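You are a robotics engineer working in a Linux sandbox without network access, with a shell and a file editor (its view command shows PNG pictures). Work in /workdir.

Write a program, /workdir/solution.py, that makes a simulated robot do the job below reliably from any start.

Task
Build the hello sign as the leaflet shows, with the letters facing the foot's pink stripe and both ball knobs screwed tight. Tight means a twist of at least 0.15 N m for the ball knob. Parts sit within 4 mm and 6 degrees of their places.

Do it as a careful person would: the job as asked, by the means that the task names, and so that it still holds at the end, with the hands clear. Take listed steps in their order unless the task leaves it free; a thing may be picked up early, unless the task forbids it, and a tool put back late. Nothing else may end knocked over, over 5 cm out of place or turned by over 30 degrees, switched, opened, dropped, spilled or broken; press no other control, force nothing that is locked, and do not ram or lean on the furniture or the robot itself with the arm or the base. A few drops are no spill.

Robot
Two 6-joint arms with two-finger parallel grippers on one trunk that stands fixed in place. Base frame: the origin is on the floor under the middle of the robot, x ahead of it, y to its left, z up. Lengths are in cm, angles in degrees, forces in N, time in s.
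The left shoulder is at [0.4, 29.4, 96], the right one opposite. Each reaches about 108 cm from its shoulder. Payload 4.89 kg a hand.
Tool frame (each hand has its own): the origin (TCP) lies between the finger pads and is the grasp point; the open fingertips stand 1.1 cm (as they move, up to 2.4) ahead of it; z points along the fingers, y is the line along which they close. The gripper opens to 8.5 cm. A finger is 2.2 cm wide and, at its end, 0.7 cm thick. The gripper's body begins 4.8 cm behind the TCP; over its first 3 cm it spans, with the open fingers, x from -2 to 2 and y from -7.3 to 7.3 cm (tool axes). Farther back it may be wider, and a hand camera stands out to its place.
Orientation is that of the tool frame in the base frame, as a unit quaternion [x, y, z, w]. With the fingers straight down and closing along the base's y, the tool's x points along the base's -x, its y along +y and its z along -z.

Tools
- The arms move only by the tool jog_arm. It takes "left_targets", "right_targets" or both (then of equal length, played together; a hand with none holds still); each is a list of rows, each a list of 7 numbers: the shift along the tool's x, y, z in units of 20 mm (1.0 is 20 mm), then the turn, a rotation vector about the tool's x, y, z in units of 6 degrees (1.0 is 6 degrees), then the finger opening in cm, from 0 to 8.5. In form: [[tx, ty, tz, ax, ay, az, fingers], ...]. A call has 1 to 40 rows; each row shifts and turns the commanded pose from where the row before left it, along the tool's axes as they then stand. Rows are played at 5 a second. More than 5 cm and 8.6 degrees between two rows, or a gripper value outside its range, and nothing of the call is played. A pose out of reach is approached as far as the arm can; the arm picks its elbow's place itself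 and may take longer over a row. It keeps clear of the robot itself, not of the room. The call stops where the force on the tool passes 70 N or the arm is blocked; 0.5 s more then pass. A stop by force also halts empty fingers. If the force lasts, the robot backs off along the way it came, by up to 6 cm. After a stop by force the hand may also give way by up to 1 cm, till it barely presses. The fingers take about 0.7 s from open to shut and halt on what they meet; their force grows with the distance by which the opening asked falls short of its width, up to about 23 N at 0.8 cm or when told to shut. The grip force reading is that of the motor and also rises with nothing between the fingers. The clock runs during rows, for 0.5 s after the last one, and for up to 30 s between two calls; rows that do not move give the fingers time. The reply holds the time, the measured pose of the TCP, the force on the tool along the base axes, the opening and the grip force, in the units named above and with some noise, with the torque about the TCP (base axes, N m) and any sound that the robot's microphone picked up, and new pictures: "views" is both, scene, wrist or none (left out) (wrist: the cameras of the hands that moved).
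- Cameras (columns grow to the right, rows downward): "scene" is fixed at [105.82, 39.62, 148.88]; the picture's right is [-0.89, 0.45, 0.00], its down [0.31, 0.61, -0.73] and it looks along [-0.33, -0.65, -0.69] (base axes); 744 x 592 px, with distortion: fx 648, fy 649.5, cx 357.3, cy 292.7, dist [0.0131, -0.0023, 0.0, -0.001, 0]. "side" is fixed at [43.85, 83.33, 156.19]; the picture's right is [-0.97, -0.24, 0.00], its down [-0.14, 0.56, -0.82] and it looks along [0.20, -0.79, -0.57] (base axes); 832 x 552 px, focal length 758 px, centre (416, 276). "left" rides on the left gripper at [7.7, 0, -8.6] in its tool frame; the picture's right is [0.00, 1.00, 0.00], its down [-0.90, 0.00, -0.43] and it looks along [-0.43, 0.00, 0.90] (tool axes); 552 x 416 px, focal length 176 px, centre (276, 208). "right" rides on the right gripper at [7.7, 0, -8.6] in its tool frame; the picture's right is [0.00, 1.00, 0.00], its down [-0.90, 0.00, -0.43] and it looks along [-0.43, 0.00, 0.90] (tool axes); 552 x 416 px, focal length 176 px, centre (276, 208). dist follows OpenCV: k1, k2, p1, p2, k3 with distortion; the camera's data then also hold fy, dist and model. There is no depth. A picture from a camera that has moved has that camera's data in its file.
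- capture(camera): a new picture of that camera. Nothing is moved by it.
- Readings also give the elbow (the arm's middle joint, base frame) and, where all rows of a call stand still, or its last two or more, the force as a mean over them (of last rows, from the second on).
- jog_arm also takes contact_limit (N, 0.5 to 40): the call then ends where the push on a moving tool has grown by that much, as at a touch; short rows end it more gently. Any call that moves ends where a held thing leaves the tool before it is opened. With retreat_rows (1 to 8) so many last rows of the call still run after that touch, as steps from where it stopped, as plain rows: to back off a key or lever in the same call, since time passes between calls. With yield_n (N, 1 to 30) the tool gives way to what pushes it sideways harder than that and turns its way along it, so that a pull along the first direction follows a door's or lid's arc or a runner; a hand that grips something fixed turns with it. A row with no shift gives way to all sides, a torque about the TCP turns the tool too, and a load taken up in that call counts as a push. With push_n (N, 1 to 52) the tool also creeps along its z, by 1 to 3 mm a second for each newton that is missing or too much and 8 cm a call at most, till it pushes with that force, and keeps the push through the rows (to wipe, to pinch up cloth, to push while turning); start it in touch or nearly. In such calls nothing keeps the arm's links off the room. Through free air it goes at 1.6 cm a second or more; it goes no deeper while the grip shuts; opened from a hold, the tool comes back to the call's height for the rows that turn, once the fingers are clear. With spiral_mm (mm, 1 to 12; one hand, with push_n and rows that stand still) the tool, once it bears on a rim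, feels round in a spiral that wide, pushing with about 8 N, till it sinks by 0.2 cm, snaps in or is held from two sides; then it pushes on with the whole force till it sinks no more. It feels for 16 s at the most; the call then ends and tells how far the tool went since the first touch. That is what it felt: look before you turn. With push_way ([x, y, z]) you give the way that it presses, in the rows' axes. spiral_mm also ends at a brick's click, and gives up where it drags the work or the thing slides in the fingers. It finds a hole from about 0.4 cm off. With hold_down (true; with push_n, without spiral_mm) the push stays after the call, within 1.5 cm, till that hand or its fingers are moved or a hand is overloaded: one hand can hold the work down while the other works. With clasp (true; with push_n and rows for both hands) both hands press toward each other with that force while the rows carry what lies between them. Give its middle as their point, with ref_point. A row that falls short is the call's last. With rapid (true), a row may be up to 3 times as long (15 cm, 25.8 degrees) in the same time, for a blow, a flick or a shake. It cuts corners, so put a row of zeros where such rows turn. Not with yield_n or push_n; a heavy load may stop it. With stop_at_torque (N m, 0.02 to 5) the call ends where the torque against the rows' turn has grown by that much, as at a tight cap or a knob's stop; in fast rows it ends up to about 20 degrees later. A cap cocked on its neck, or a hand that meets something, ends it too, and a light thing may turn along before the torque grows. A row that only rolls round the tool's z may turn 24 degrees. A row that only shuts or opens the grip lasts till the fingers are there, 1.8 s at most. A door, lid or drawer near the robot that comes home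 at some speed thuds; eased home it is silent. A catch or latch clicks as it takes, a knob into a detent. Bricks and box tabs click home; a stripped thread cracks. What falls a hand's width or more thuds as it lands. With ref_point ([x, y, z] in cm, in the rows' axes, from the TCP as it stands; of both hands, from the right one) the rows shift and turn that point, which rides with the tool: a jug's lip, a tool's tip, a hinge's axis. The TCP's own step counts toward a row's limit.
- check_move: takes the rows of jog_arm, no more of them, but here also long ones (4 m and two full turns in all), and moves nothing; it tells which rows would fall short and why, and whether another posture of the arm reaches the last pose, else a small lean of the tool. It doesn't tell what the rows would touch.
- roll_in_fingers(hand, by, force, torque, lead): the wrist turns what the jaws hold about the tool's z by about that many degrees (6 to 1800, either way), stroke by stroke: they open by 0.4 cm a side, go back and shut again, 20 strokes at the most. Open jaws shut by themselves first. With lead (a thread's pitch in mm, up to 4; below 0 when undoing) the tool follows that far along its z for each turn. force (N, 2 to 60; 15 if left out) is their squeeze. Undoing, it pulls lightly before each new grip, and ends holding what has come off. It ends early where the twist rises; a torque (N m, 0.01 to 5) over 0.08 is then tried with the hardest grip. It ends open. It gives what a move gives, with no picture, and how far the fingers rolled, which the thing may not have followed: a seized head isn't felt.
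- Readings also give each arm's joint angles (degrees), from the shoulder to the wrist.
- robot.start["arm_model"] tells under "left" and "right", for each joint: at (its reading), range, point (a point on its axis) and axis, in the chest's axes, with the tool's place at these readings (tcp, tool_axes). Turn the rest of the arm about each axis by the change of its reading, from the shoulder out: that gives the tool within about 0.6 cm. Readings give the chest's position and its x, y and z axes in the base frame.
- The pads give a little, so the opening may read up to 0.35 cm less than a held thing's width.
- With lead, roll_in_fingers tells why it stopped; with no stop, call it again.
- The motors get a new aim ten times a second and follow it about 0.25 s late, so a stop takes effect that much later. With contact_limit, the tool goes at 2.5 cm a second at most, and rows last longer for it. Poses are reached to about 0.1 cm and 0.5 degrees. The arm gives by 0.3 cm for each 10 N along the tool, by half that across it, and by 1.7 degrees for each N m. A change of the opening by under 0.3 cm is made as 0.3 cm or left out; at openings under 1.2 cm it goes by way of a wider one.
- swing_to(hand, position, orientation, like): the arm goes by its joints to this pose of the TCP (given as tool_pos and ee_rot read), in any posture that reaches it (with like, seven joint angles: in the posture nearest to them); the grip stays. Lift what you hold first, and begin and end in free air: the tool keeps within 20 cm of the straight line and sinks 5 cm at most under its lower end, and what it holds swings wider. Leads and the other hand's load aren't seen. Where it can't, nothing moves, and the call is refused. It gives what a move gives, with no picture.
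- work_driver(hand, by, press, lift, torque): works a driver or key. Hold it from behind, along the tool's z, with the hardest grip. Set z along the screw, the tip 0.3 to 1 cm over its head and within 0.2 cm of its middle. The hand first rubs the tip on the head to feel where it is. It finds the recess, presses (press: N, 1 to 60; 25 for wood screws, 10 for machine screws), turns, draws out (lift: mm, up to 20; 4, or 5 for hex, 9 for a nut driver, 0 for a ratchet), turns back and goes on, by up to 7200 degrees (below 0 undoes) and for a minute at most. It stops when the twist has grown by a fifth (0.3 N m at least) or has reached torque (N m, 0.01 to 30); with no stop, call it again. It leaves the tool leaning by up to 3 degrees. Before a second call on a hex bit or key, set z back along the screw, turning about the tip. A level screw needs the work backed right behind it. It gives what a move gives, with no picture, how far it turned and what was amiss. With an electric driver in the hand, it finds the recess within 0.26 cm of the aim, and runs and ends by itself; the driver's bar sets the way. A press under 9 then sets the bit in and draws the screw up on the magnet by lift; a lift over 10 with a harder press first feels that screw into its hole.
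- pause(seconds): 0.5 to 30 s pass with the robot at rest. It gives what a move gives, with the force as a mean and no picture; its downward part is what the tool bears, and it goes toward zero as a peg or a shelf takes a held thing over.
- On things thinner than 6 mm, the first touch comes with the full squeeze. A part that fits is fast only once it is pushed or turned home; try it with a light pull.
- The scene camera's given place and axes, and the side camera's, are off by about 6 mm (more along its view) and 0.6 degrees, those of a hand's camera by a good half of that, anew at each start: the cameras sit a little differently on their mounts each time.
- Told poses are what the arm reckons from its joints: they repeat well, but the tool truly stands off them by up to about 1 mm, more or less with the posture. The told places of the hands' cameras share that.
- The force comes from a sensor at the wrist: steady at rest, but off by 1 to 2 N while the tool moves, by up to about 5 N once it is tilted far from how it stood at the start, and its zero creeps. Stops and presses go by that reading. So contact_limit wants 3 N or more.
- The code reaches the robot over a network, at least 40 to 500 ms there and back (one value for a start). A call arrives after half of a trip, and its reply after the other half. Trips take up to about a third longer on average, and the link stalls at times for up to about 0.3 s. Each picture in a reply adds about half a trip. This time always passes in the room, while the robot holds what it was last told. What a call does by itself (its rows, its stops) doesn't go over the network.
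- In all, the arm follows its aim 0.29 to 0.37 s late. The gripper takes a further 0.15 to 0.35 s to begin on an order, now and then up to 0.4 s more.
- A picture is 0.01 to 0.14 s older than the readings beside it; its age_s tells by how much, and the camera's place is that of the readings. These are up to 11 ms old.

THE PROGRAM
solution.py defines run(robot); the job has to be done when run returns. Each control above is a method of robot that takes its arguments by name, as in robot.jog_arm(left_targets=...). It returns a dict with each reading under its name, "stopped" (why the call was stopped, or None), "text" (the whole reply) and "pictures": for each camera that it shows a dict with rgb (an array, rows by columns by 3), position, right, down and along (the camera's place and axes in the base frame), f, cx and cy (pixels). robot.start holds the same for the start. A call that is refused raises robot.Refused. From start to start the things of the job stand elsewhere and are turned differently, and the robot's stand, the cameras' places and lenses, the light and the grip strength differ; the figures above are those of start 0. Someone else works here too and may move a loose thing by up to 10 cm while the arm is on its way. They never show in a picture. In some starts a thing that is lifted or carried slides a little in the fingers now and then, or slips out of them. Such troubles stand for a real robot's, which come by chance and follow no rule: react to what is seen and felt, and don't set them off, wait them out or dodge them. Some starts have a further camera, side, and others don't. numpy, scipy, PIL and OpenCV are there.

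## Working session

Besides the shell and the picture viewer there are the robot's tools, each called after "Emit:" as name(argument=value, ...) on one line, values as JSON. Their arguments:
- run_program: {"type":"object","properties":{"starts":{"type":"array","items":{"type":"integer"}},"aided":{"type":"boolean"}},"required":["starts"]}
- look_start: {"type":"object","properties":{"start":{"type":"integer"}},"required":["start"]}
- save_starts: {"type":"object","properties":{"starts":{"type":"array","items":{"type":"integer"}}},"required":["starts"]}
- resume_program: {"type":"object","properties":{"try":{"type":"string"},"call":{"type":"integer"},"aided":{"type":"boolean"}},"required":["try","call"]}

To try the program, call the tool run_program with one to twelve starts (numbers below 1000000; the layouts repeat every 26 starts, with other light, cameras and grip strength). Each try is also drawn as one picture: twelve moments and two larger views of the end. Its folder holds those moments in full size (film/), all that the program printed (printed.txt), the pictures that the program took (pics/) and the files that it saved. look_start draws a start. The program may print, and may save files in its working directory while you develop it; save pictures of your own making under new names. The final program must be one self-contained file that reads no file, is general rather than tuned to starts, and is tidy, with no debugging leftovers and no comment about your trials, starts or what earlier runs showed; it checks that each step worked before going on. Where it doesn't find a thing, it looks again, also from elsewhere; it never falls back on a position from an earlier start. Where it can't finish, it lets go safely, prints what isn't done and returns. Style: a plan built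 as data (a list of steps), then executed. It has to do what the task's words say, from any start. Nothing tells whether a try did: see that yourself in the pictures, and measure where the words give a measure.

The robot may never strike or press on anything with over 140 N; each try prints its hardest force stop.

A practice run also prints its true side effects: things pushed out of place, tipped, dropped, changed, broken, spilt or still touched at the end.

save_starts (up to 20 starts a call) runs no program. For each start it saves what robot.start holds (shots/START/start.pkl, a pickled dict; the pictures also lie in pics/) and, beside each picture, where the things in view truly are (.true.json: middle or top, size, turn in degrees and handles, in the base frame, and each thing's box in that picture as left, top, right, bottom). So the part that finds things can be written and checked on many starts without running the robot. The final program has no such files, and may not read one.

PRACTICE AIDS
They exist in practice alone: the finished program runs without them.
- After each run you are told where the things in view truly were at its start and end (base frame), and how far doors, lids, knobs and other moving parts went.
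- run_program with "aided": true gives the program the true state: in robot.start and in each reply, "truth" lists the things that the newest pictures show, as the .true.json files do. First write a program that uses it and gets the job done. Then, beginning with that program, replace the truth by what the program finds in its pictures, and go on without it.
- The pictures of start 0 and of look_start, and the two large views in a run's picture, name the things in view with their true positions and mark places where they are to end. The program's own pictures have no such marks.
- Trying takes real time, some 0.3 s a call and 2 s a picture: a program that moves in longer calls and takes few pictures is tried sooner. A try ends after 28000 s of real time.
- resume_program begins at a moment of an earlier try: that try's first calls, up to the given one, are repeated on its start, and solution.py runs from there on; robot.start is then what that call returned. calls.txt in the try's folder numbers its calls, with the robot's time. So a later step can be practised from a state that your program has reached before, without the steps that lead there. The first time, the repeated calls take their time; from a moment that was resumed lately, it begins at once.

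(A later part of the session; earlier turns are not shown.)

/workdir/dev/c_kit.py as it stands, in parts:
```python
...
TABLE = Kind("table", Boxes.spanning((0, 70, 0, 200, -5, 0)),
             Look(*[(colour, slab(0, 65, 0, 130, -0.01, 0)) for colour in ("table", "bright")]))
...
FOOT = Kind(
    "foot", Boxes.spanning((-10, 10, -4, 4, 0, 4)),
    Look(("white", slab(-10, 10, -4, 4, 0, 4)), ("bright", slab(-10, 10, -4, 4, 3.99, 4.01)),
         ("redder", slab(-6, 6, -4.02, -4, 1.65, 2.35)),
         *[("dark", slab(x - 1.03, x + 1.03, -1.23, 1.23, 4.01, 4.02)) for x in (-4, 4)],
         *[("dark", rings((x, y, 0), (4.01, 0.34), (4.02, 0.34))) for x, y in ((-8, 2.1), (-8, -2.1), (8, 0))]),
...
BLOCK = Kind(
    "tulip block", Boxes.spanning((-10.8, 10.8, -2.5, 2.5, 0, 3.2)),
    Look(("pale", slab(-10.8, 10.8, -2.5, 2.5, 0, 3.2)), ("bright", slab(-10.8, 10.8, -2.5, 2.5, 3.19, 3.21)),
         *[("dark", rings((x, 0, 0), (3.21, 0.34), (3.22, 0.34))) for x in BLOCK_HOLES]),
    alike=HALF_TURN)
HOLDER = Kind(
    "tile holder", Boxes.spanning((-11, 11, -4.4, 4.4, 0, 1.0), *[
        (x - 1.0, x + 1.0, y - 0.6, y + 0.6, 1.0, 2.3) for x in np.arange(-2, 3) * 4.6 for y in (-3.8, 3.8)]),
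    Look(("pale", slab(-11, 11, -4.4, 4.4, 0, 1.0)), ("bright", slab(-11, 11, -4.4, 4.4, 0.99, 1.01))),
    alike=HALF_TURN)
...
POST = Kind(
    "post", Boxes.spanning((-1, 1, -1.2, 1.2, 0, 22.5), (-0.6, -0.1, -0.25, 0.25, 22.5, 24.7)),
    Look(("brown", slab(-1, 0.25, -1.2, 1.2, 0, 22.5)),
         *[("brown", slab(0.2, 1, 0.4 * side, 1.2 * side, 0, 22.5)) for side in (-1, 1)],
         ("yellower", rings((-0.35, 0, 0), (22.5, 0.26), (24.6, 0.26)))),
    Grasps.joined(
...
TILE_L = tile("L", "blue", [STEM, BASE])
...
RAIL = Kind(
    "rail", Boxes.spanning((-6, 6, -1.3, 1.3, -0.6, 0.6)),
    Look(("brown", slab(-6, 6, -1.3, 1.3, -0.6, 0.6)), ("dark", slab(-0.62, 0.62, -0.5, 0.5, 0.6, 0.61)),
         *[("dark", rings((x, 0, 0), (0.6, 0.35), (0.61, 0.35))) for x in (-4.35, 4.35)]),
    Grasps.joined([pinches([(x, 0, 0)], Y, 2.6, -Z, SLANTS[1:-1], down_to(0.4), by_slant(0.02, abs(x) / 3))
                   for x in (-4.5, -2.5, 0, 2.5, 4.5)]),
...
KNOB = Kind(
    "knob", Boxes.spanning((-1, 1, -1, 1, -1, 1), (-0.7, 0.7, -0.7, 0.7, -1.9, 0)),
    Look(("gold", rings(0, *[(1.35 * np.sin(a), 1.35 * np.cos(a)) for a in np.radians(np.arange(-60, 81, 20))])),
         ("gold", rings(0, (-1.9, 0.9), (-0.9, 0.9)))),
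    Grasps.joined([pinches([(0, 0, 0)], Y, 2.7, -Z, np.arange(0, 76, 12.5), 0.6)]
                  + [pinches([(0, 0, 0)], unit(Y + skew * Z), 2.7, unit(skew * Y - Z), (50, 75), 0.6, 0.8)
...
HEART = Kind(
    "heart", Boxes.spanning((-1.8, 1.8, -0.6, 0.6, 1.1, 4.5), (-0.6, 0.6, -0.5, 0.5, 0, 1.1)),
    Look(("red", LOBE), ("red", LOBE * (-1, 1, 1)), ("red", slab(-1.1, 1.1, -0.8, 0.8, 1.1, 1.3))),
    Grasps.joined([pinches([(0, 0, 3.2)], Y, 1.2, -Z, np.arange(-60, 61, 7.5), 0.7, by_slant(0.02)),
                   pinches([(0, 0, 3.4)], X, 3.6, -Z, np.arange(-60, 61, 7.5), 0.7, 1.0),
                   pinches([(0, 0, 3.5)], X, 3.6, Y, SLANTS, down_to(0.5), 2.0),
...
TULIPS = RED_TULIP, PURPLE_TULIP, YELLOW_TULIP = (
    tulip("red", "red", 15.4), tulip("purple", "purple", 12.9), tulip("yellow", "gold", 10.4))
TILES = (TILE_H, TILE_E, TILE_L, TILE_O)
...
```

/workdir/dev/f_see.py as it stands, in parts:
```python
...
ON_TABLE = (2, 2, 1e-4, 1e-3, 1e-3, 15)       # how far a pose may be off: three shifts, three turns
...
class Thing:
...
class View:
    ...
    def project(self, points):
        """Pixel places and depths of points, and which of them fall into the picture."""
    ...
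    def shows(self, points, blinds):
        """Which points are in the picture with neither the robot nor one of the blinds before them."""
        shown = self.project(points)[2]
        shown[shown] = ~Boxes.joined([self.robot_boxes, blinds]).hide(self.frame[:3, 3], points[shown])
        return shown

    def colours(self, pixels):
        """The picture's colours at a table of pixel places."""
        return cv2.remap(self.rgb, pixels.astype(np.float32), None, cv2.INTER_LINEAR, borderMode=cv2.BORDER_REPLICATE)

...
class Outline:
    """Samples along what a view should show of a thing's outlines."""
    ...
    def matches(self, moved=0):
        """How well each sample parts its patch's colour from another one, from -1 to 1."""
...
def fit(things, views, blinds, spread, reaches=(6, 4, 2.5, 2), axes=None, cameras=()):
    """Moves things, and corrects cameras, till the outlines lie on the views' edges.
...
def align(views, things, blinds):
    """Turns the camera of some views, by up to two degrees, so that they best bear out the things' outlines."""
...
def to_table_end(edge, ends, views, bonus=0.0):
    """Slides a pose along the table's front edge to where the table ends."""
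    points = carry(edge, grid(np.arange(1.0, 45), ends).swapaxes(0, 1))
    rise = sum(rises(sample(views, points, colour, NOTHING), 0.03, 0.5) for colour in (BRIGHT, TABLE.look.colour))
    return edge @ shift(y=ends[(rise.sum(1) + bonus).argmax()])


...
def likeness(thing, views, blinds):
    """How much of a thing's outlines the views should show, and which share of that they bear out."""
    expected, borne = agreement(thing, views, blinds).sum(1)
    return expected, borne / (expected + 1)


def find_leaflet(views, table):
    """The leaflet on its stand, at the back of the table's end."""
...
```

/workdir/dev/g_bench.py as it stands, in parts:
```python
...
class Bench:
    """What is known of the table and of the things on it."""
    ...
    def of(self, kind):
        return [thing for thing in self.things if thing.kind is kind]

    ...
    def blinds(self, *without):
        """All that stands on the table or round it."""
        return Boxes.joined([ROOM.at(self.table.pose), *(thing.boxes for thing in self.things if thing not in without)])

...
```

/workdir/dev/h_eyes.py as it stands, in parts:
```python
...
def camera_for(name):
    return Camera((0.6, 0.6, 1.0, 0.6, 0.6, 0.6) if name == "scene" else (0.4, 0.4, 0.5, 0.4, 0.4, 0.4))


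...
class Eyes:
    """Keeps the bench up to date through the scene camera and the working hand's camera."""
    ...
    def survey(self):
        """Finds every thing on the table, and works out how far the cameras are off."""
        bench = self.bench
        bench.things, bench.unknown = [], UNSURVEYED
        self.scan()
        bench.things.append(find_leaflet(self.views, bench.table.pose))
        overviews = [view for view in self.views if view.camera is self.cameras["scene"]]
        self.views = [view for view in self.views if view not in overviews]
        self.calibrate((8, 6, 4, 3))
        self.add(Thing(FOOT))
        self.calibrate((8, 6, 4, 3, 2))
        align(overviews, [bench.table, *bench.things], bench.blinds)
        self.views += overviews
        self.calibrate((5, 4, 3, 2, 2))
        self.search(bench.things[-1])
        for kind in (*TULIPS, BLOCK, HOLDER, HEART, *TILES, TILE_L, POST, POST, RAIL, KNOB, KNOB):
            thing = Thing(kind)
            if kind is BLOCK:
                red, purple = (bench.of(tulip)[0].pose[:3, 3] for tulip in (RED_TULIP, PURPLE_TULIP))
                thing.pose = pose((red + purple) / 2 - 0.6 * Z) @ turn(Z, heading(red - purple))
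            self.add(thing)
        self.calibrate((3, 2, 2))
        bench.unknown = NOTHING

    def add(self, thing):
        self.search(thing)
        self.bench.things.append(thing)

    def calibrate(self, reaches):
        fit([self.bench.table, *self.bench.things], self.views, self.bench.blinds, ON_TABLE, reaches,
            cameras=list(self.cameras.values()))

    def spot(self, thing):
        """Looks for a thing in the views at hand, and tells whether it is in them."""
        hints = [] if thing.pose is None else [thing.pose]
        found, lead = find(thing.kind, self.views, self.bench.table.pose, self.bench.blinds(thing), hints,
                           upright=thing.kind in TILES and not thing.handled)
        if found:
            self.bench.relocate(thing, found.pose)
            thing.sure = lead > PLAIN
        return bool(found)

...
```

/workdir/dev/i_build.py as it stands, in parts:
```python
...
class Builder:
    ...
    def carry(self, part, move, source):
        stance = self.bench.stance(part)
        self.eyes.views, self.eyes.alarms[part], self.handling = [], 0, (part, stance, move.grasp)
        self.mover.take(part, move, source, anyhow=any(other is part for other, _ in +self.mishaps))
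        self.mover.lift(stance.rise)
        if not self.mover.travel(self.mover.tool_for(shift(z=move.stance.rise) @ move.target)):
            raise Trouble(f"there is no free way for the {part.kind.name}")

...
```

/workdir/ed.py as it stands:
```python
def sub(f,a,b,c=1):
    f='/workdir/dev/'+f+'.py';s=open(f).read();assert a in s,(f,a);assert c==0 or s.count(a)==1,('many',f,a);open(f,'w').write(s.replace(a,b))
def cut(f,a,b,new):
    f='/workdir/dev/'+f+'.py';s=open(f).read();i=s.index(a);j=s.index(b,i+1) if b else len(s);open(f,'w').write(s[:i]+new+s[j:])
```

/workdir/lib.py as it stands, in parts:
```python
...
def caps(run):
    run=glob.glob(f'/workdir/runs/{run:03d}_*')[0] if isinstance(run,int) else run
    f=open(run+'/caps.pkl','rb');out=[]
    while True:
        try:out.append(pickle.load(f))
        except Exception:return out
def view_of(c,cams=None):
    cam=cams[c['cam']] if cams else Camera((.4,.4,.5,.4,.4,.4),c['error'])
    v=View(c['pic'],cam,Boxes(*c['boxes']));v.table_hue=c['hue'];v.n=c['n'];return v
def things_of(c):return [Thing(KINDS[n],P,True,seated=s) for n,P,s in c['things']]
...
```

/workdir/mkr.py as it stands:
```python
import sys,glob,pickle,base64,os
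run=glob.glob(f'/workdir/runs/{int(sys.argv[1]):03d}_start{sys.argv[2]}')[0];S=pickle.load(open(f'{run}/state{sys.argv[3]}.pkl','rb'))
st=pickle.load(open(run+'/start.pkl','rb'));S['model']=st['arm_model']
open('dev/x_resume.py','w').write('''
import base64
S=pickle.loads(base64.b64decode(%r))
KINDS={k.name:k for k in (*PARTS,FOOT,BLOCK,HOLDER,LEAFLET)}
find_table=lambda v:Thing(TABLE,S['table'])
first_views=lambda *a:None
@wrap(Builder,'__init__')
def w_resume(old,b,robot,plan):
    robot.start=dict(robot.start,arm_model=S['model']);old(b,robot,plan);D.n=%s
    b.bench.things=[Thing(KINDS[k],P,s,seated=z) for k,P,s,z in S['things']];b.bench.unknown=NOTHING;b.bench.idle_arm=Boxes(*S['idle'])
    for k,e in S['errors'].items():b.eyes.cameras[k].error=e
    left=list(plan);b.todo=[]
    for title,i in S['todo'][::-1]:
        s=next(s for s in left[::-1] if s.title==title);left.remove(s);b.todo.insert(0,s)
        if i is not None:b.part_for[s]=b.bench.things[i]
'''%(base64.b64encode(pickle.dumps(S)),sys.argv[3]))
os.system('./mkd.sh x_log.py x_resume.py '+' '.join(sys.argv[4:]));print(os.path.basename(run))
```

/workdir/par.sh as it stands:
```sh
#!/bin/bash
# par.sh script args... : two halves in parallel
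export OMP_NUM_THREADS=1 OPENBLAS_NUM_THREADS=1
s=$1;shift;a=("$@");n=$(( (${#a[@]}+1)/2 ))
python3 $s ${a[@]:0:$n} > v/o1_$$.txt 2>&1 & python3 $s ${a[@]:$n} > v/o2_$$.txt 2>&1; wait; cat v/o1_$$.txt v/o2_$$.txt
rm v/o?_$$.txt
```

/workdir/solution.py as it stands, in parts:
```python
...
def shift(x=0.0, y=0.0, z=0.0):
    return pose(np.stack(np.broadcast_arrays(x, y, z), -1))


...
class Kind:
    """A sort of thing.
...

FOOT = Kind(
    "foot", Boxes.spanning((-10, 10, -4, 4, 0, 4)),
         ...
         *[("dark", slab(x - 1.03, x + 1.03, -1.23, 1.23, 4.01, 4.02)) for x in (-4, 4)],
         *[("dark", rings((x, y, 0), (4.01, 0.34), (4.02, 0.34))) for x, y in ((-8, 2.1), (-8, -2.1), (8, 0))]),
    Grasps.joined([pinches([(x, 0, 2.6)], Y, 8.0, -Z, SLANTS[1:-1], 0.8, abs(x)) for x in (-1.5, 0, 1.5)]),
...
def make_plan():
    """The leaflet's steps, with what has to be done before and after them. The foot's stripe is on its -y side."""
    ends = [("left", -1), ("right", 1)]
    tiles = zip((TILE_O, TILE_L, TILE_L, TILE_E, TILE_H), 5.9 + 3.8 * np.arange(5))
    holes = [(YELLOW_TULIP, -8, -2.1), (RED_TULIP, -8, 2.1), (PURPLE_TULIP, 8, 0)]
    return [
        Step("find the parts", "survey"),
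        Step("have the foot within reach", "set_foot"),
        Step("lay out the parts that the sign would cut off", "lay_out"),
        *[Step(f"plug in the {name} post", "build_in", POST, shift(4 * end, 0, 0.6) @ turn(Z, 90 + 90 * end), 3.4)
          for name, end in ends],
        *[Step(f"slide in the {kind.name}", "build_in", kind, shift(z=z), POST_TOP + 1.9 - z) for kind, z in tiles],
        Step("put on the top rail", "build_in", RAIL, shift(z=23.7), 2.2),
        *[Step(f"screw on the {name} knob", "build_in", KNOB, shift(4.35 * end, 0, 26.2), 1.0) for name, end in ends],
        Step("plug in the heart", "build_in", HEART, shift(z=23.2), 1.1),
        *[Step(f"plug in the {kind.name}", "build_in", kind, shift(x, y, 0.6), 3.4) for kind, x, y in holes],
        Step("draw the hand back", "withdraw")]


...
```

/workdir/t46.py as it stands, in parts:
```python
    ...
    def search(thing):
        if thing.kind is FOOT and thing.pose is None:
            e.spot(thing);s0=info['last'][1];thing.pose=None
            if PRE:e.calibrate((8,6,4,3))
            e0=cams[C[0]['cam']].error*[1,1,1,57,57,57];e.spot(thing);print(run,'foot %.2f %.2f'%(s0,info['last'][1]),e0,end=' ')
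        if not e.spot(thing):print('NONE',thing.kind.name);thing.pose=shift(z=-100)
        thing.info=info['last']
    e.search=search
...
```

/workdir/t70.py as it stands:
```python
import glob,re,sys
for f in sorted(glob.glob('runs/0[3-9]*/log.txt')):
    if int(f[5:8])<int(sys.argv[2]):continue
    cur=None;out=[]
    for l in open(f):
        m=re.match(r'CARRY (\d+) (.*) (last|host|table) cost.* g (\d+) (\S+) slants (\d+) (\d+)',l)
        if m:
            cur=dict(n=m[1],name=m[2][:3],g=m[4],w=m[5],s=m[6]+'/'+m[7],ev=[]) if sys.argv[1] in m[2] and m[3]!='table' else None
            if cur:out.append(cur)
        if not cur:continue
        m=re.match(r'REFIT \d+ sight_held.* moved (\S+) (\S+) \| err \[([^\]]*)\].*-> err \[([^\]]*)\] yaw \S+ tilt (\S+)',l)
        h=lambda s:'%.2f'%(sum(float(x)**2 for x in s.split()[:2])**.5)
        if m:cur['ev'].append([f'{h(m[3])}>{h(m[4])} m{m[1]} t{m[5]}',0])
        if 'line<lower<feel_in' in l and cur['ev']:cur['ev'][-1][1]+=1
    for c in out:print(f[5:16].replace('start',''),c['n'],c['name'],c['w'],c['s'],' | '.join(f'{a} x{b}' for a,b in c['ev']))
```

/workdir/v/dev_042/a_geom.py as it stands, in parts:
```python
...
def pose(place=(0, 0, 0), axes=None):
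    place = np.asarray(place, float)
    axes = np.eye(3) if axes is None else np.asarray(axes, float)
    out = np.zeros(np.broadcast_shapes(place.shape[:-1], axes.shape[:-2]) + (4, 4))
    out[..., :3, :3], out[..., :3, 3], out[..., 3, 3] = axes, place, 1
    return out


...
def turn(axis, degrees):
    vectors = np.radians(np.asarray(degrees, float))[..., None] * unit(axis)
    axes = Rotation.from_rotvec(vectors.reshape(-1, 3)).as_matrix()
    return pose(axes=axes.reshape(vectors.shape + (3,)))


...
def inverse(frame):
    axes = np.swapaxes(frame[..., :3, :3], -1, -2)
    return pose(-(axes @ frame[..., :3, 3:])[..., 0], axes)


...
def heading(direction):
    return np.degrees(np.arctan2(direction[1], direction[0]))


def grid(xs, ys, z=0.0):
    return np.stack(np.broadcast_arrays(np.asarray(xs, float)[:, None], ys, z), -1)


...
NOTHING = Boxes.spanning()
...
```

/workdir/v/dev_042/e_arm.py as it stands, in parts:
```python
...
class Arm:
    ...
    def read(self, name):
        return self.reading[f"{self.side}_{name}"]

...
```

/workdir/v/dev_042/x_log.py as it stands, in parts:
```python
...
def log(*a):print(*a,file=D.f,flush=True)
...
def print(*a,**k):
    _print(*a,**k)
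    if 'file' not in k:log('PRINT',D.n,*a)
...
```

```bash
cd /workdir && cat > t76.py <<'E'
exec(open('lib.py').read())
for run in sys.argv[1:]:
    C=caps('/workdir/runs/'+run);ref=[x for x in C[14:60] if x['cam']=='scene'][0]['error'];C=C[:12]
    cams={c['cam']:camera_for(c['cam']) for c in C};V=[view_of(c,cams) for c in C];h=cams[C[0]['cam']];s=cams['scene']
    e=Eyes.__new__(Eyes);e.bench=b=Bench(Thing(TABLE,C[0]['table']));e.cameras=cams;e.views=V
    b.table.pose=to_table_end(b.table.pose,np.arange(-40,8,.5),V);b.things.append(find_leaflet(V,b.table.pose));e.views=[v for v in V if v.camera is h];O=[v for v in V if v.camera is s]
    e.calibrate((8,6,4,3));f=Thing(FOOT);e.spot(f);b.things.append(f);e.calibrate((8,6,4,3,2))
    align(O,[b.table,*b.things],b.blinds);e.views=V;out=['%.2f'%likeness(f,O,b.blinds(f))[1]]
    for r in ((5,4,3,2,2),(8,6,4,3,2)):
        e.calibrate(r);out.append('%s %.2f'%((s.error-ref)*[1,1,1,57,57,57],likeness(f,O,b.blinds(f))[1]))
    print(run[2:],*out)
E
./par.sh t76.py 043_start6 043_start13 043_start12 043_start11 043_start17 042_start9 042_start1 042_start14 042_start16 041_start22 041_start8 041_start14
```

```text
3_start6 0.70 [ 0.64  0.19  0.33  0.11 -0.37 -0.24] 0.73 [ 1.28  0.32  0.77  0.18 -0.76 -0.37] 0.72
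3_start13 0.74 [-0.27  0.04 -0.32  0.03  0.19  0.01] 0.77 [-0.29  0.04 -0.33  0.03  0.21  0.  ] 0.77
3_start12 0.79 [-0.21 -0.08 -0.65 -0.07  0.1  -0.05] 0.81 [-0.21 -0.08 -0.66 -0.07  0.1  -0.05] 0.81
3_start11 0.83 [ 0.07  0.04 -0.06  0.02 -0.05 -0.03] 0.82 [ 0.03  0.04 -0.04  0.02 -0.02 -0.06] 0.83
3_start17 0.83 [-0.03  0.16  0.05  0.09  0.03 -0.01] 0.87 [-0.    0.17  0.06  0.09  0.01 -0.02] 0.87
2_start9 0.82 [-0.16 -0.11 -0.37 -0.06  0.1  -0.06] 0.86 [-0.18 -0.08 -0.38 -0.04  0.1  -0.07] 0.86
2_start1 0.77 [-0.03  0.1   0.07  0.05  0.   -0.05] 0.78 [ 0.    0.13  0.1   0.06 -0.01 -0.05] 0.78
2_start14 0.81 [ 0.02  0.08 -0.02  0.04 -0.03  0.04] 0.89 [ 0.03  0.08 -0.02  0.04 -0.03  0.04] 0.89
2_start16 0.86 [ 0.2   0.07 -0.09  0.03 -0.09 -0.06] 0.85 [ 0.84  0.18  0.37  0.07 -0.35 -0.02] 0.86
1_start22 0.87 [-0.22  0.1   0.28  0.05  0.11 -0.13] 0.91 [-0.28  0.02  0.26  0.01  0.14 -0.19] 0.92
1_start8 0.87 [-0.02  0.   -0.12  0.01  0.01 -0.04] 0.89 [-0.02 -0.01 -0.17  0.    0.   -0.05] 0.89
1_start14 0.83 [-0.12  0.14  0.1   0.07  0.05 -0.04] 0.85 [-0.13  0.14  0.09  0.07  0.05 -0.05] 0.85
```

```bash
cd /workdir && sed -e "s/        thing.info=info\['last'\]/        thing.info=info['last'];print(thing.kind.name,[round(likeness(thing,[v for v in e.views if v.camera is c],b.blinds(thing))[1],2) for c in cams.values()],[c.error*[1,1,1,57,57,57] for c in cams.values()]) if thing.kind in (FOOT,RED_TULIP) else 0/" t46.py > t77.py; echo "print(cams['scene'].error*[1,1,1,57,57,57],b.table.pose[:3,3],b.things[0].pose[:3,3])" >> t77.py; python3 t77.py 043_start6
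```

```text
043_start6 foot 0.54 0.54 [ 0.16 -1.05 -0.12 -0.49  0.04 -0.23] foot [np.float64(0.56), np.float64(0.0)] [array([ 0.16, -1.05, -0.12, -0.49,  0.04, -0.23]), array([0., 0., 0., 0., 0., 0.])]
foot [np.float64(0.89), np.float64(0.22)] [array([ 0.16, -0.27, -0.53,  0.14, -0.13,  0.02]), array([ 0.87,  1.48, -0.25, -0.16, -1.3 ,  0.29])]
red tulip [np.float64(0.29), np.float64(0.67)] [array([ 0.16, -0.27, -0.53,  0.14, -0.13,  0.02]), array([ 0.87,  1.48, -0.25, -0.16, -1.3 ,  0.29])]
[ 0.19 -0.27 -0.51  0.15 -0.16 -0.03]
foo:74/0.71/0.1 red:49/0.45/0.1 pur:26/0.48/0.1 yel:59/0.49/0.1 tul:314/0.69/0.1 til:381/0.75/0.0 hea:16/0.57/0.1 H:24/0.56/0.2 E:25/0.70/0.0 L:32/0.84/0.0 O:34/0.76/0.0 L:32/0.58/0.1 pos:2/0.84/0.1 pos:17/0.72/0.2 rai:53/0.74/0.1 kno:11/0.71/0.0 kno:21/0.80/0.1
[-0.53  0.22 -1.57 -0.53 -0.12  0.14] [ 55.48 -63.38  74.  ] [ 96.52 -38.3   74.  ]
```

```bash
cd /workdir && cat > t76.py <<'E'
exec(open('lib.py').read())
def align2(views, things, blinds):
    groups = [[Outline(thing, view, blinds(thing)) for view in views] for thing in things]
    def share(outlines, moved):
        return sum(o.weights @ o.matches(moved) for o in outlines) / (sum(o.weights.sum() for o in outlines) + 50)
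    span = np.arange(-24.0, 25, 2)
    right, down = max(itertools.product(span, span), key=lambda moved: sum(share(g, moved) for g in groups))
    views[0].camera.error = views[0].camera.error + np.r_[0, 0, 0, down, -right, 0] / views[0].focal[0]
for run in sys.argv[1:]:
    C=caps('/workdir/runs/'+run);R=[x for x in C[14:60] if x['cam']=='scene'][0];ref=R['error'];pts=np.array([t.middle for t in things_of(R)[1:]]);C=C[:12]
    cams={c['cam']:camera_for(c['cam']) for c in C};V=[view_of(c,cams) for c in C];h=cams[C[0]['cam']];s=cams['scene']
    e=Eyes.__new__(Eyes);e.bench=b=Bench(Thing(TABLE,C[0]['table']));e.cameras=cams;e.views=V
    b.table.pose=to_table_end(b.table.pose,np.arange(-40,8,.5),V);b.things.append(find_leaflet(V,b.table.pose));e.views=[v for v in V if v.camera is h];O=[v for v in V if v.camera is s]
    e.calibrate((8,6,4,3));f=Thing(FOOT);e.spot(f);b.things.append(f);e.calibrate((8,6,4,3,2))
    s.error=ref;want=O[0].project(pts)[0];err=lambda:'%.1f'%np.linalg.norm(O[0].project(pts)[0]-want,axis=1).max();out=[];keep=[t.pose for t in [b.table,*b.things]],h.error
    for mode in 'ABCD':
        s.error=np.zeros(6);h.error=keep[1]
        for t,P in zip([b.table,*b.things],keep[0]):t.pose=P
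        out+=['|',err()] if mode=='A' else ['|']
        if mode=='A':align(O,[b.table,*b.things],b.blinds)
        elif mode=='B':align2(O,[b.table,*b.things],b.blinds)
        else:align2(O,b.things,b.blinds)
        out.append(err());e.views=V
        if mode=='D':fit(b.things,V,b.blinds,ON_TABLE,(5,4,3,2,2),cameras=list(cams.values()))
        else:e.calibrate((5,4,3,2,2))
        out.append(err())
    print(run[1:].replace('start',''),*out,'foot seen %.0f'%likeness(f,O,b.blinds(f))[0])
E
./par.sh t76.py $(ls runs | grep -E "^0(38|4[123])")
```

```text
38_10 | 13.3 5.0 0.2 | 5.0 0.2 | 5.0 0.2 | 5.0 0.6 foot seen 479
38_21 | 11.6 2.0 0.5 | 2.0 0.5 | 2.0 0.5 | 2.0 1.2 foot seen 708
38_24 | 5.2 2.7 1.6 | 2.7 1.6 | 1.1 1.7 | 1.1 1.9 foot seen 458
38_7 | 8.2 5.1 0.5 | 5.1 0.5 | 5.1 0.5 | 5.1 0.6 foot seen 836
41_14 | 7.0 2.2 0.3 | 2.2 0.3 | 2.2 0.3 | 2.2 1.0 foot seen 433
41_22 | 6.6 3.1 0.9 | 3.1 0.9 | 3.7 0.9 | 3.7 1.3 foot seen 733
41_8 | 11.4 3.4 0.3 | 3.4 0.3 | 9.3 4.9 | 9.3 5.2 foot seen 779
42_1 | 2.4 2.4 0.3 | 2.4 0.3 | 2.4 0.3 | 2.4 0.6 foot seen 652
42_14 | 7.0 3.1 0.3 | 3.1 0.3 | 3.1 0.3 | 3.1 0.6 foot seen 433
42_16 | 7.5 3.4 0.4 | 5.2 0.4 | 3.4 0.4 | 3.4 1.5 foot seen 677
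42_17 | 11.3 3.8 0.2 | 5.2 0.3 | 3.4 0.3 | 3.4 1.7 foot seen 611
42_9 | 7.6 1.9 0.9 | 1.9 0.9 | 1.9 0.9 | 1.9 1.9 foot seen 619
43_11 | 11.3 2.1 0.3 | 2.1 0.3 | 2.1 0.3 | 2.1 1.1 foot seen 716
43_12 | 5.8 2.6 1.9 | 4.8 1.8 | 4.5 1.9 | 4.5 3.0 foot seen 477
43_13 | 12.8 4.7 1.0 | 3.7 1.1 | 4.7 1.0 | 4.7 1.5 foot seen 549
43_17 | 11.2 3.7 0.3 | 5.1 0.3 | 3.3 0.2 | 3.3 1.5 foot seen 611
43_2 | 6.8 6.4 2.4 | 7.0 2.2 | 6.4 2.4 | 6.4 12.0 foot seen 671
43_6 | 13.4 5.1 2.1 | 5.1 2.1 | 8.5 4.0 | 8.5 7.6 foot seen 592
```

```bash
cd /workdir && cat > e2.py <<'E'
from ed import *
cut('h_eyes','''        overviews = [view for view in self.views if view.camera is self.cameras["scene"]]''','''    def add(self, thing):''','''        overviews = [view for view in self.views if view.camera is self.cameras["scene"]]
        self.views = [view for view in self.views if view not in overviews]
        self.calibrate((8, 6, 4, 3))
        self.add(Thing(FOOT))
        self.calibrate((8, 6, 4, 3, 2))
        self.views += overviews
        self.calibrate((5, 4, 3, 2, 2), overviews)
        self.search(bench.things[-1])
        for kind in (*TULIPS, BLOCK, HOLDER, HEART, *TILES, TILE_L, POST, POST, RAIL, KNOB, KNOB):
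            thing = Thing(kind)
            if kind is BLOCK:
                red, purple = (bench.of(tulip)[0].pose[:3, 3] for tulip in (RED_TULIP, PURPLE_TULIP))
                thing.pose = pose((red + purple) / 2 - 0.6 * Z) @ turn(Z, heading(red - purple))
            self.add(thing)
        self.calibrate((5, 4, 3, 2, 2), overviews)
        bench.unknown = NOTHING

''')
cut('h_eyes','    def calibrate(self, reaches):','    def spot(self','''    def calibrate(self, reaches, far_off=()):
        """Corrects the cameras, and all that has been found. The views `far_off` are of a camera that may be just that."""
        things = [self.bench.table, *self.bench.things]
        if far_off:
            align(far_off, things, self.bench.blinds)
        fit(things, self.views, self.bench.blinds, ON_TABLE, reaches, cameras=list(self.cameras.values()))

''')
sub('h_eyes','''        """Corrects the cameras, and all that has been found. The views `far_off` are of a camera that may be just that."""
''','''        """Corrects the cameras and all that has been found; first, roughly, the camera of the views `far_off`."""
''')
E
python3 e2.py; cat >> t46.py <<'E'
    R=[x for x in caps('/workdir/runs/'+run)[14:60] if x['cam']=='scene'][0];pts=np.array([t.middle for t in things_of(R)[1:]]);s=cams['scene'];O=[v for v in V if v.camera is s][0];got=O.project(pts)[0];s.error=R['error'];print('  scene px %.1f'%np.linalg.norm(O.project(pts)[0]-got,axis=1).max(),'%.0fs'%(time.time()-t0))
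E
./par.sh t46.py 043_start6 041_start8 043_start12 042_start16 038_start24 043_start13
```

```text
043_start6 foot 0.54 0.54 [ 0.16 -1.05 -0.12 -0.49  0.04 -0.23] [ 0.19 -0.27 -0.51  0.14 -0.16 -0.03]
foo:74/0.71/0.1 red:49/0.45/0.1 pur:26/0.48/0.1 yel:59/0.49/0.1 tul:314/0.69/0.1 til:381/0.75/0.0 hea:16/0.57/0.1 H:24/0.56/0.2 E:25/0.70/0.0 L:32/0.84/0.0 O:34/0.76/0.0 L:32/0.58/0.1 pos:2/0.84/0.1 pos:17/0.72/0.2 rai:53/0.74/0.1 kno:11/0.71/0.1 kno:21/0.80/0.1
  scene px 0.2 78s
041_start8 foot 0.83 0.83 [-0.14 -0.3   0.23 -0.24  0.27 -0.02] [-0.06 -0.25  0.08 -0.22  0.14  0.13]
foo:186/0.86/0.1 red:187/0.84/0.1 pur:176/0.86/0.2 yel:118/0.79/0.1 tul:480/0.89/0.0 til:574/0.82/0.1 hea:62/0.90/0.2 H:8/0.80/0.1 E:35/0.92/0.1 L:44/0.88/0.1 O:78/0.86/0.1 L:57/0.93/0.1 pos:14/0.95/0.2 pos:8/0.86/0.1 rai:69/0.98/0.1 kno:28/0.98/0.1 kno:11/0.87/0.1
  scene px 0.0 47s
043_start12 foot 0.73 0.73 [-0.07 -0.28  0.46 -0.72  0.11  0.12] [-0.01  0.11  0.22 -0.44 -0.02  0.  ]
foo:96/0.80/0.1 red:113/0.71/0.1 pur:94/0.60/0.1 yel:78/0.66/0.0 tul:378/0.86/0.1 til:501/0.80/0.1 hea:39/0.82/0.1 H:76/0.93/0.1 E:27/0.82/0.1 L:11/0.80/0.2 O:58/0.82/0.1 L:12/0.82/0.0 pos:12/0.92/0.1 pos:10/0.85/0.2 rai:98/0.94/0.1 kno:22/0.95/0.1 kno:2/0.76/0.3
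  scene px 0.0 56s
042_start16 foot 0.82 0.82 [ 0.2  -0.25  0.27 -0.29 -0.06  0.04] [ 0.1  -0.03  0.29 -0.01  0.05 -0.08]
foo:112/0.84/0.0 red:112/0.78/0.0 pur:126/0.84/0.1 yel:115/0.81/0.0 tul:406/0.92/0.1 til:592/0.86/0.0 hea:53/0.91/0.1 H:110/0.96/0.1 E:23/0.93/0.1 L:17/0.93/0.1 O:40/0.86/0.0 L:45/0.89/0.1 pos:8/0.95/0.1 pos:29/0.95/0.1 rai:206/0.98/0.1 kno:11/0.79/0.5 kno:14/0.91/0.1
  scene px 0.0 50s
038_start24 foot 0.92 0.92 [-0.46 -0.65  0.14 -0.06 -0.02  0.05] [-0.5  -0.51  0.19  0.1   0.01  0.06]
foo:194/0.90/0.0 red:119/0.74/0.1 pur:124/0.79/0.1 yel:127/0.81/0.0 tul:463/0.91/0.1 til:555/0.84/0.0 hea:33/0.85/0.1 H:0/0.44/1.4 E:21/0.86/0.1 L:24/0.88/0.1 O:77/0.85/0.1 L:57/0.90/0.1 pos:9/0.96/0.1 pos:23/0.83/0.1 rai:188/0.96/0.1 kno:27/0.97/0.0 kno:10/0.96/0.1
  scene px 0.0 56s
043_start13 foot 0.70 0.70 [ 0.1  -0.81  0.01 -0.34  0.03 -0.37] [ 0.08 -0.3  -0.21  0.18  0.07 -0.46]
foo:153/0.86/0.0 red:86/0.79/0.1 pur:93/0.77/0.1 yel:127/0.80/0.0 tul:346/0.87/0.0 til:515/0.79/0.0 hea:39/0.89/0.0 H:45/0.91/0.1 E:21/0.92/0.0 L:28/0.87/0.0 O:41/0.80/0.1 L:15/0.89/0.1 pos:9/0.92/0.1 pos:21/0.88/0.0 rai:64/0.97/0.1 kno:28/0.95/0.0 kno:12/0.87/0.1
  scene px 0.0 46s
```

```bash
cd /workdir && time ./par.sh mock.py 6 11 2 0 1 3 4 5 7 8 9 10 | cut -c1-250; ls runs/043_start12/state* | xargs -n1 basename | tr '\n' ' '
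```

```text
6 41s calls 387 rows 2530 pics 105 L^ post~ post post~ post O~ O L L E~ E H rail knob~ knob knob~ knob red^ heart yellow red purple 
11 46s calls 350 rows 2429 pics 101 post~ post post~ post O L L E H rail knob~ knob~ knob knob~ knob red^ heart yellow red purple 
2 43s calls 350 rows 2449 pics 101 post~ post post O L L E H rail~ rail knob~ knob~ knob knob~ knob red^ heart yellow red purple 
0 48s calls 384 rows 2642 pics 107 DRAG post~ post post~ post O L L~ L E~ E H rail knob~ knob knob~ knob red^ heart~ heart yellow red purple 
1 43s calls 373 rows 2599 pics 103 L^ post~ post post~ post O L L~ L E H rail~ rail knob~ knob knob~ knob red^ heart yellow red purple 
3 42s calls 348 rows 2401 pics 99 post~ post post~ post O L L~ L E H rail knob~ knob knob~ knob red^ heart yellow red purple 
4 52s calls 400 rows 2771 pics 109 foot post~ post~ post post~ post O L L~ L E H rail knob~ knob knob~ knob red^ purple^ heart yellow red purple 
5 46s calls 330 rows 2350 pics 99 post post~ post O L L E H rail knob~ knob knob~ knob~ knob heart~ heart yellow red purple 
7 51s calls 356 rows 2307 pics 101 foot post~ post post~ post O L L E H rail knob~ knob knob~ knob red^ heart yellow red purple 
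8 63s calls 431 rows 2873 pics 119 foot L^ post~ post post~ post O L L~ L E~ E DRAG H~ H DRAG rail~ rail knob~ knob knob~ knob red^ purple^ heart yellow red purple 
9 53s calls 378 rows 2469 pics 107 post~ post post~ post O~ O L L~ L E H~ H rail~ rail knob~ knob knob~ knob red^ heart yellow red purple 
10 53s calls 416 rows 2880 pics 111 post~ post~ post post~ post O~ O~ O L L~ L E~ E H rail DRAG knob~ knob knob~ knob red^ heart yellow red purple 
state100.pkl state167.pkl state188.pkl state228.pkl state252.pkl state275.pkl state295.pkl state314.pkl state378.pkl state449.pkl state510.pkl state56.pkl state691.pkl state714.pkl state784.pkl state786.pkl 
real	5m25.146s
user	9m9.532s
sys	0m32.645s
```

```bash
cd /workdir && python3 mkr.py 43 11 479
```

```text
043_start11
```

Emit:
resume_program(try="043_start11", call=479, aided=true)

```text
start 11: the program ran to its end; ended at 1377 s after 69 calls; force stops 0; side effects: none; picture: runs/044_start11/film.png
truly, at the start (base frame, cm): sign foot middle [76.5, -30.0, 76.0], turned -90.0 degrees; grooved post middle [92.3, -13.1, 75.2], turned -178.0 degrees; grooved post middle [90.3, -50.1, 75.2], turned -4.0 degrees; letter tile middle [63.1, -20.0, 75.9], turned -60.0 degrees; letter tile middle [66.2, -31.6, 75.9], turned 135.0 degrees; letter tile middle [77.5, -16.8, 75.9], turned -179.0 degrees; letter tile middle [59.3, -29.7, 75.9], turned -77.0 degrees; letter tile middle [82.8, -7.5, 76.9], turned -116.0 degrees; top rail middle [75.8, -52.0, 74.6], turned 16.0 degrees; heart topper middle [64.8, -57.0, 78.3], turned -77.0 degrees; wooden tulip middle [63.7, -51.4, 82.3], turned -77.0 degrees; wooden tulip middle [60.9, -40.7, 79.8], turned -77.0 degrees; wooden tulip middle [62.2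, -46.2, 81.1], turned -77.0 degrees; ball knob middle [85.1, -37.9, 75.3], turned -52.0 degrees; ball knob middle [89.7, -30.1, 75.3], turned 42.0 degrees; tulip block middle [62.9, -49.0, 75.6], turned -77.0 degrees
truly, at the end (base frame, cm): sign foot middle [76.5, -30.0, 76.0], turned -90.0 degrees; grooved post middle [76.4, -26.0, 87.0], turned -91.0 degrees; grooved post middle [76.5, -34.0, 87.0], turned 89.0 degrees; letter tile middle [76.3, -30.0, 79.9], turned -89.0 degrees; letter tile middle [76.3, -30.0, 87.5], turned -89.0 degrees; letter tile middle [76.3, -30.0, 83.7], turned -89.0 degrees; letter tile middle [76.3, -30.0, 91.3], turned -89.0 degrees; letter tile middle [76.3, -30.0, 95.1], turned -89.0 degrees; top rail middle [76.5, -30.0, 97.7], turned -89.0 degrees; heart topper middle [76.5, -30.0, 99.5], turned 91.0 degrees; wooden tulip middle [78.4, -21.9, 82.3], turned -29.0 degrees; wooden tulip middle [74.3, -22.2, 79.8], turned -28.0 degrees; wooden tulip middle [76.4, -38.1, 81.1], turned 92.0 degrees; ball knob middle [76.5, -34.3, 99.9], turned -42.0 degrees; ball knob middle [76.4, -25.7, 99.9], turned 96.0 degrees
```

```bash
cd /workdir; python3 lg.py 44 | cut -c1-260; grep -E "drag<drag<pick|FIND|line<lower<feel_in" runs/044_start11/log.txt | sed -E "s/\{[^}]*\}//" | cut -c1-170
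```

```text
== ns/044_start11
PRINT 548 FINAL post 0.08/2/0, post 0.06/2/0, O 0.10/0/0, L 0.10/0/0, L 0.10/0/0, E 0.10/0/0, H 0.10/0/0, rail 0.00/0/0, knob 0.08/0/0, knob 0.07/0/0, heart 0.05/0/0, yellow 0.18/0/0, red 0.14/0/1, purple 0.21/0/1
499:red 528:purple
END 548 1376.8 cpu 8
  485 jog_arm line<drag<drag<pick_up<bring 2  1260.1 [86.22, -26.23, 79.43] [0.3, 1.2, -0.6] 0.0 
  486 jog_arm line<drag<drag<pick_up<bring 10  1262.7 [86.31, -26.18, 78.45] [0.2, 1.2, -0.3] 0.0 stopped in row 10 (right hand): the force on the tool changed by as much
  487 jog_arm drag<drag<pick_up<bring<build_in 27  1268.8 [86.32, -34.09, 78.7] [-0.6, 5.9, 9.2] 0.0 
  488 jog_arm line<lift<drag<drag<pick_up 1  1269.7 [86.29, -34.27, 79.28] [0.3, 1.4, -1.0] 0.0 
  489 jog_arm line<drag<drag<pick_up<bring 2  1270.8 [86.92, -34.6, 81.36] [-0.3, 1.3, -0.7] 0.0 
FIND 493 red tulip 2 lead 86 like 180 0.81 [ 85.62 -35.93  75.2 ] err [-0.01 -0.06 -0.01] yaw 91 tilt 86/86
  509 jog_arm line<lower<feel_in<enter<put 10  1304.2 [78.85, -20.21, 89.33] [1.5, -0.9, -0.2] 0.59 stopped in row 6 (right hand): the force on the tool changed by as muc
  511 jog_arm line<lower<feel_in<enter<put 10  1307.5 [78.9, -20.41, 89.35] [1.6, -0.8, 0.8] 0.59 stopped in row 7 (right hand): the force on the tool changed by as much 
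  513 jog_arm line<lower<feel_in<enter<put 10  1311.6 [78.99, -19.96, 88.53] [1.7, -0.5, -0.2] 0.59 
  538 jog_arm line<lower<feel_in<enter<put 10  1356.1 [76.3, -38.78, 90.13] [-2.0, 1.9, -0.7] 2.31 
```

```bash
cd /workdir && python3 mkr.py 43 12 510
```

```text
043_start12
```

Emit:
resume_program(try="043_start12", call=510, aided=true)

```text
start 12: the program ran to its end; ended at 1438 s after 87 calls; force stops 0; side effects: none; picture: runs/045_start12/film.png
truly, at the start (base frame, cm): sign foot middle [68.5, -16.3, 76.0], turned 46.0 degrees; grooved post middle [93.2, 1.1, 75.2], turned -172.0 degrees; grooved post middle [92.9, -28.5, 75.2], turned 2.0 degrees; letter tile middle [78.5, 11.6, 75.9], turned 105.0 degrees; letter tile middle [82.9, -18.8, 75.9], turned -94.0 degrees; letter tile middle [86.7, 12.3, 75.9], turned 80.0 degrees; letter tile middle [59.7, 1.5, 75.9], turned -70.0 degrees; letter tile middle [65.1, 11.3, 75.9], turned 3.0 degrees; top rail middle [79.4, -38.0, 74.6], turned 33.0 degrees; heart topper middle [68.7, -53.4, 78.3], turned -85.0 degrees; wooden tulip middle [68.3, -47.7, 82.3], turned -85.0 degrees; wooden tulip middle [67.2, -36.7, 79.8], turned -85.0 degrees; wooden tulip middle [67.6, -42.4, 81.1], turned -85.0 degrees; ball knob middle [91.2, -51.1, 75.3], turned 144.0 degrees; ball knob middle [60.3, -48.0, 75.3], turned -88.0 degrees; tulip block middle [67.9, -45.2, 75.6], turned -85.0 degrees
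truly, at the end (base frame, cm): sign foot middle [68.5, -16.3, 76.0], turned 46.0 degrees; grooved post middle [71.3, -13.4, 87.0], turned -135.0 degrees; grooved post middle [65.8, -19.1, 87.0], turned 44.0 degrees; letter tile middle [68.6, -16.4, 79.9], turned 46.0 degrees; letter tile middle [68.6, -16.3, 87.5], turned 46.0 degrees; letter tile middle [68.6, -16.3, 83.7], turned 46.0 degrees; letter tile middle [68.6, -16.3, 91.3], turned 46.0 degrees; letter tile middle [68.6, -16.3, 95.1], turned 47.0 degrees; top rail middle [68.6, -16.4, 97.7], turned -134.0 degrees; heart topper middle [68.6, -16.4, 99.5], turned 47.0 degrees; wooden tulip middle [61.4, -20.5, 82.3], turned -14.0 degrees; wooden tulip middle [64.6, -23.3, 79.8], turned 108.0 degrees; wooden tulip middle [74.1, -10.6, 81.0], turned -122.0 degrees; ball knob middle [71.5, -13.2, 99.9], turned -65.0 degrees; ball knob middle [65.5, -19.4, 99.9], turned 59.0 degrees
```

```bash
cd /workdir && python3 lg.py 45 | cut -c1-260; python3 t70.py tulip 44; ./mkd.sh x_log.py; cp -r dev v/dev_045
```

```text
== ns/045_start12
PRINT 597 FINAL post 0.12/2/0, post 0.06/1/0, O 0.04/0/0, L 0.08/0/0, L 0.08/0/0, E 0.08/0/0, H 0.08/1/0, rail 0.14/0/0, knob 0.04/0/0, knob 0.04/0/0, heart 0.15/1/0, yellow 0.26/0/0, red 0.09/0/0, purple 0.08/0/0
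515:yellow 540:red 565:purple
END 597 1438.0 cpu 6
044_11 499 red 0.6 41/45 0.09>0.10 m0.11 t1/1 x3
044_11 528 pur 2.4 30/30 0.28>0.03 m0.50 t2/1 x1
045_12 515 yel 2.4 30/30 0.20>0.23 m0.10 t0/0 x2
045_12 540 red 2.4 26/60 0.10>0.05 m0.30 t1/1 x3
045_12 565 pur 2.4 41/45 0.10>0.35 m0.41 t1/0 x5 | 0.36>0.24 m0.27 t1/0 x1
```

```bash
cd /workdir && cat > t78.py <<'E'
exec(open('lib.py').read())
R={}
for run in sorted(glob.glob('runs/0[34]*')):
    if int(run[5:8])<36 or 'END' not in open(run+'/log.txt').read()[-200:]:continue
    C=caps(run)[-8:];T={}
    for c in C[-1:]:tr=c['truth']
    tr=list({(t['name'],tuple(np.round(t['centre'],0))):t for c in C[-2:] for t in c['truth']}.values())
    f=[t for t in tr if t['name']=='sign foot'];b=[P for n,P,s in C[-1]['things'] if n=='foot'][0]
    if not f:continue
    F=pose((*f[0]['centre'][:2],74))@turn(Z,heading(b[:3,0]))
    for t in tr:
        p=carry(inverse(F),[t['centre']])[0]
        if t['name']=='wooden tulip' and abs(p[1])<3 and abs(p[0])<9:R.setdefault(round(t['size'][2]),[]).append(p)
        if t['name'] in('ball knob','grooved post') and abs(p[1])<1 and abs(p[0])<5:R.setdefault(t['name']+str(np.sign(p[0])),[]).append(p)
for k,v in R.items():print(k,len(v),np.mean(v,0),np.std(v,0))
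E
python3 t78.py
```

```text
Traceback (most recent call last):
  File "/workdir/t78.py", line 4, in <module>
    if int(run[5:8])<36 or 'END' not in open(run+'/log.txt').read()[-200:]:continue
                                        ~~~~^^^^^^^^^^^^^^^^
FileNotFoundError: [Errno 2] No such file or directory: 'runs/039_start24/log.txt'
```

```bash
cd /workdir && sed -i "s/if int(run\[5:8\])<36 or /if int(run[5:8])<36 or not glob.glob(run+'\/caps.pkl') or not glob.glob(run+'\/log.txt') or /" t78.py && python3 t78.py
```

```text
grooved post-1.0 21 [-3.99 -0.03 13.  ] [0.05 0.04 0.  ]
grooved post1.0 20 [ 4.    0.01 13.  ] [0.03 0.04 0.  ]
15 18 [-8.    2.08  8.3 ] [0.08 0.1  0.  ]
10 17 [-7.81 -2.09  5.8 ] [0.06 0.04 0.  ]
13 35 [ 8.1 -0.   9.3] [0.17 0.15 2.17]
ball knob-1.0 19 [-4.32 -0.02 26.01] [0.05 0.05 0.45]
ball knob1.0 17 [ 4.33  0.01 25.9 ] [0.04 0.04 0.  ]
```

```bash
cd /workdir && sed -i "s/and abs(p\[0\])<9:R/and abs(p[0])<9 and abs(p[2]-t['size'][2]\/2-.6)<.3:R/" t78.py && python3 t78.py | head -5; cat > t79.py <<'E'
exec(open('lib.py').read())
ims=[]
for run in ('043_start6','043_start11','042_start1','043_start13'):
    C=caps('runs/'+run);L=C[20];b=Bench(Thing(TABLE,L['table']));b.things=things_of(L);t=b.of(FOOT)[0];acc=0;w=0
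    P=carry(t.pose,grid(np.arange(-10,10,.025),np.arange(-4,4,.025),4).swapaxes(0,1))
    for c in C[:12]:
        v=view_of(c);v.camera.error=[x for x in C[14:60] if x['cam']==c['cam']][0]['error'];s=v.shows(P,b.blinds(t))[...,None];acc=acc+v.colours(v.project(P)[0])*s;w=w+s
    im=np.uint8(acc/np.maximum(w,1));g=im.mean(2);out=[]
    for x,y in((-8,2.1),(-8,-2.1),(8,0)):
        i,j=int((y+4)/.025),int((x+10)/.025);q=g[i-32:i+33,j-32:j+33];d=np.maximum(np.median(q)*.85-q,0);k=np.arange(-32,33)*.025;out.append((x+d.sum(0)@k/d.sum(),y+d.sum(1)@k/d.sum()))
    print(run,np.array(out).ravel())
E
python3 t79.py
```

```text
grooved post-1.0 21 [-3.99 -0.03 13.  ] [0.05 0.04 0.  ]
grooved post1.0 20 [ 4.    0.01 13.  ] [0.03 0.04 0.  ]
15 18 [-8.    2.08  8.3 ] [0.08 0.1  0.  ]
10 17 [-7.81 -2.09  5.8 ] [0.06 0.04 0.  ]
ball knob-1.0 19 [-4.32 -0.02 26.01] [0.05 0.05 0.45]
043_start6 [-8.01  2.11 -7.82 -2.09  7.98  0.  ]
043_start11 [-8.03  2.11 -7.83 -2.1   7.96 -0.04]
042_start1 [-8.01  2.11 -7.82 -2.09  7.95 -0.  ]
043_start13 [-8.04  2.12 -7.81 -2.07  7.97 -0.  ]
```

```bash
cd /workdir && cat > e2.py <<'E'
from ed import *
sub('c_kit','''FOOT = Kind(''','''STEM_HOLES = ((-7.8, -2.1), (-8, 2.1), (8, 0))      # for the yellow, the red and the purple tulip
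FOOT = Kind(''')
sub('c_kit','for x, y in ((-8, 2.1), (-8, -2.1), (8, 0))]),','for x, y in STEM_HOLES]),')
sub('i_build','''    holes = [(YELLOW_TULIP, -8, -2.1), (RED_TULIP, -8, 2.1), (PURPLE_TULIP, 8, 0)]
''','''    tulips = zip((YELLOW_TULIP, RED_TULIP, PURPLE_TULIP), STEM_HOLES)
''')
sub('i_build','''shift(x, y, 0.6), 3.4) for kind, x, y in holes],''','''shift(*hole, 0.6), 3.4) for kind, hole in tulips],''')
E
python3 e2.py; ./mkd.sh x_log.py; python3 -c "import ast;ast.parse(open('solution.py').read())"
```

```text
(no output)
```

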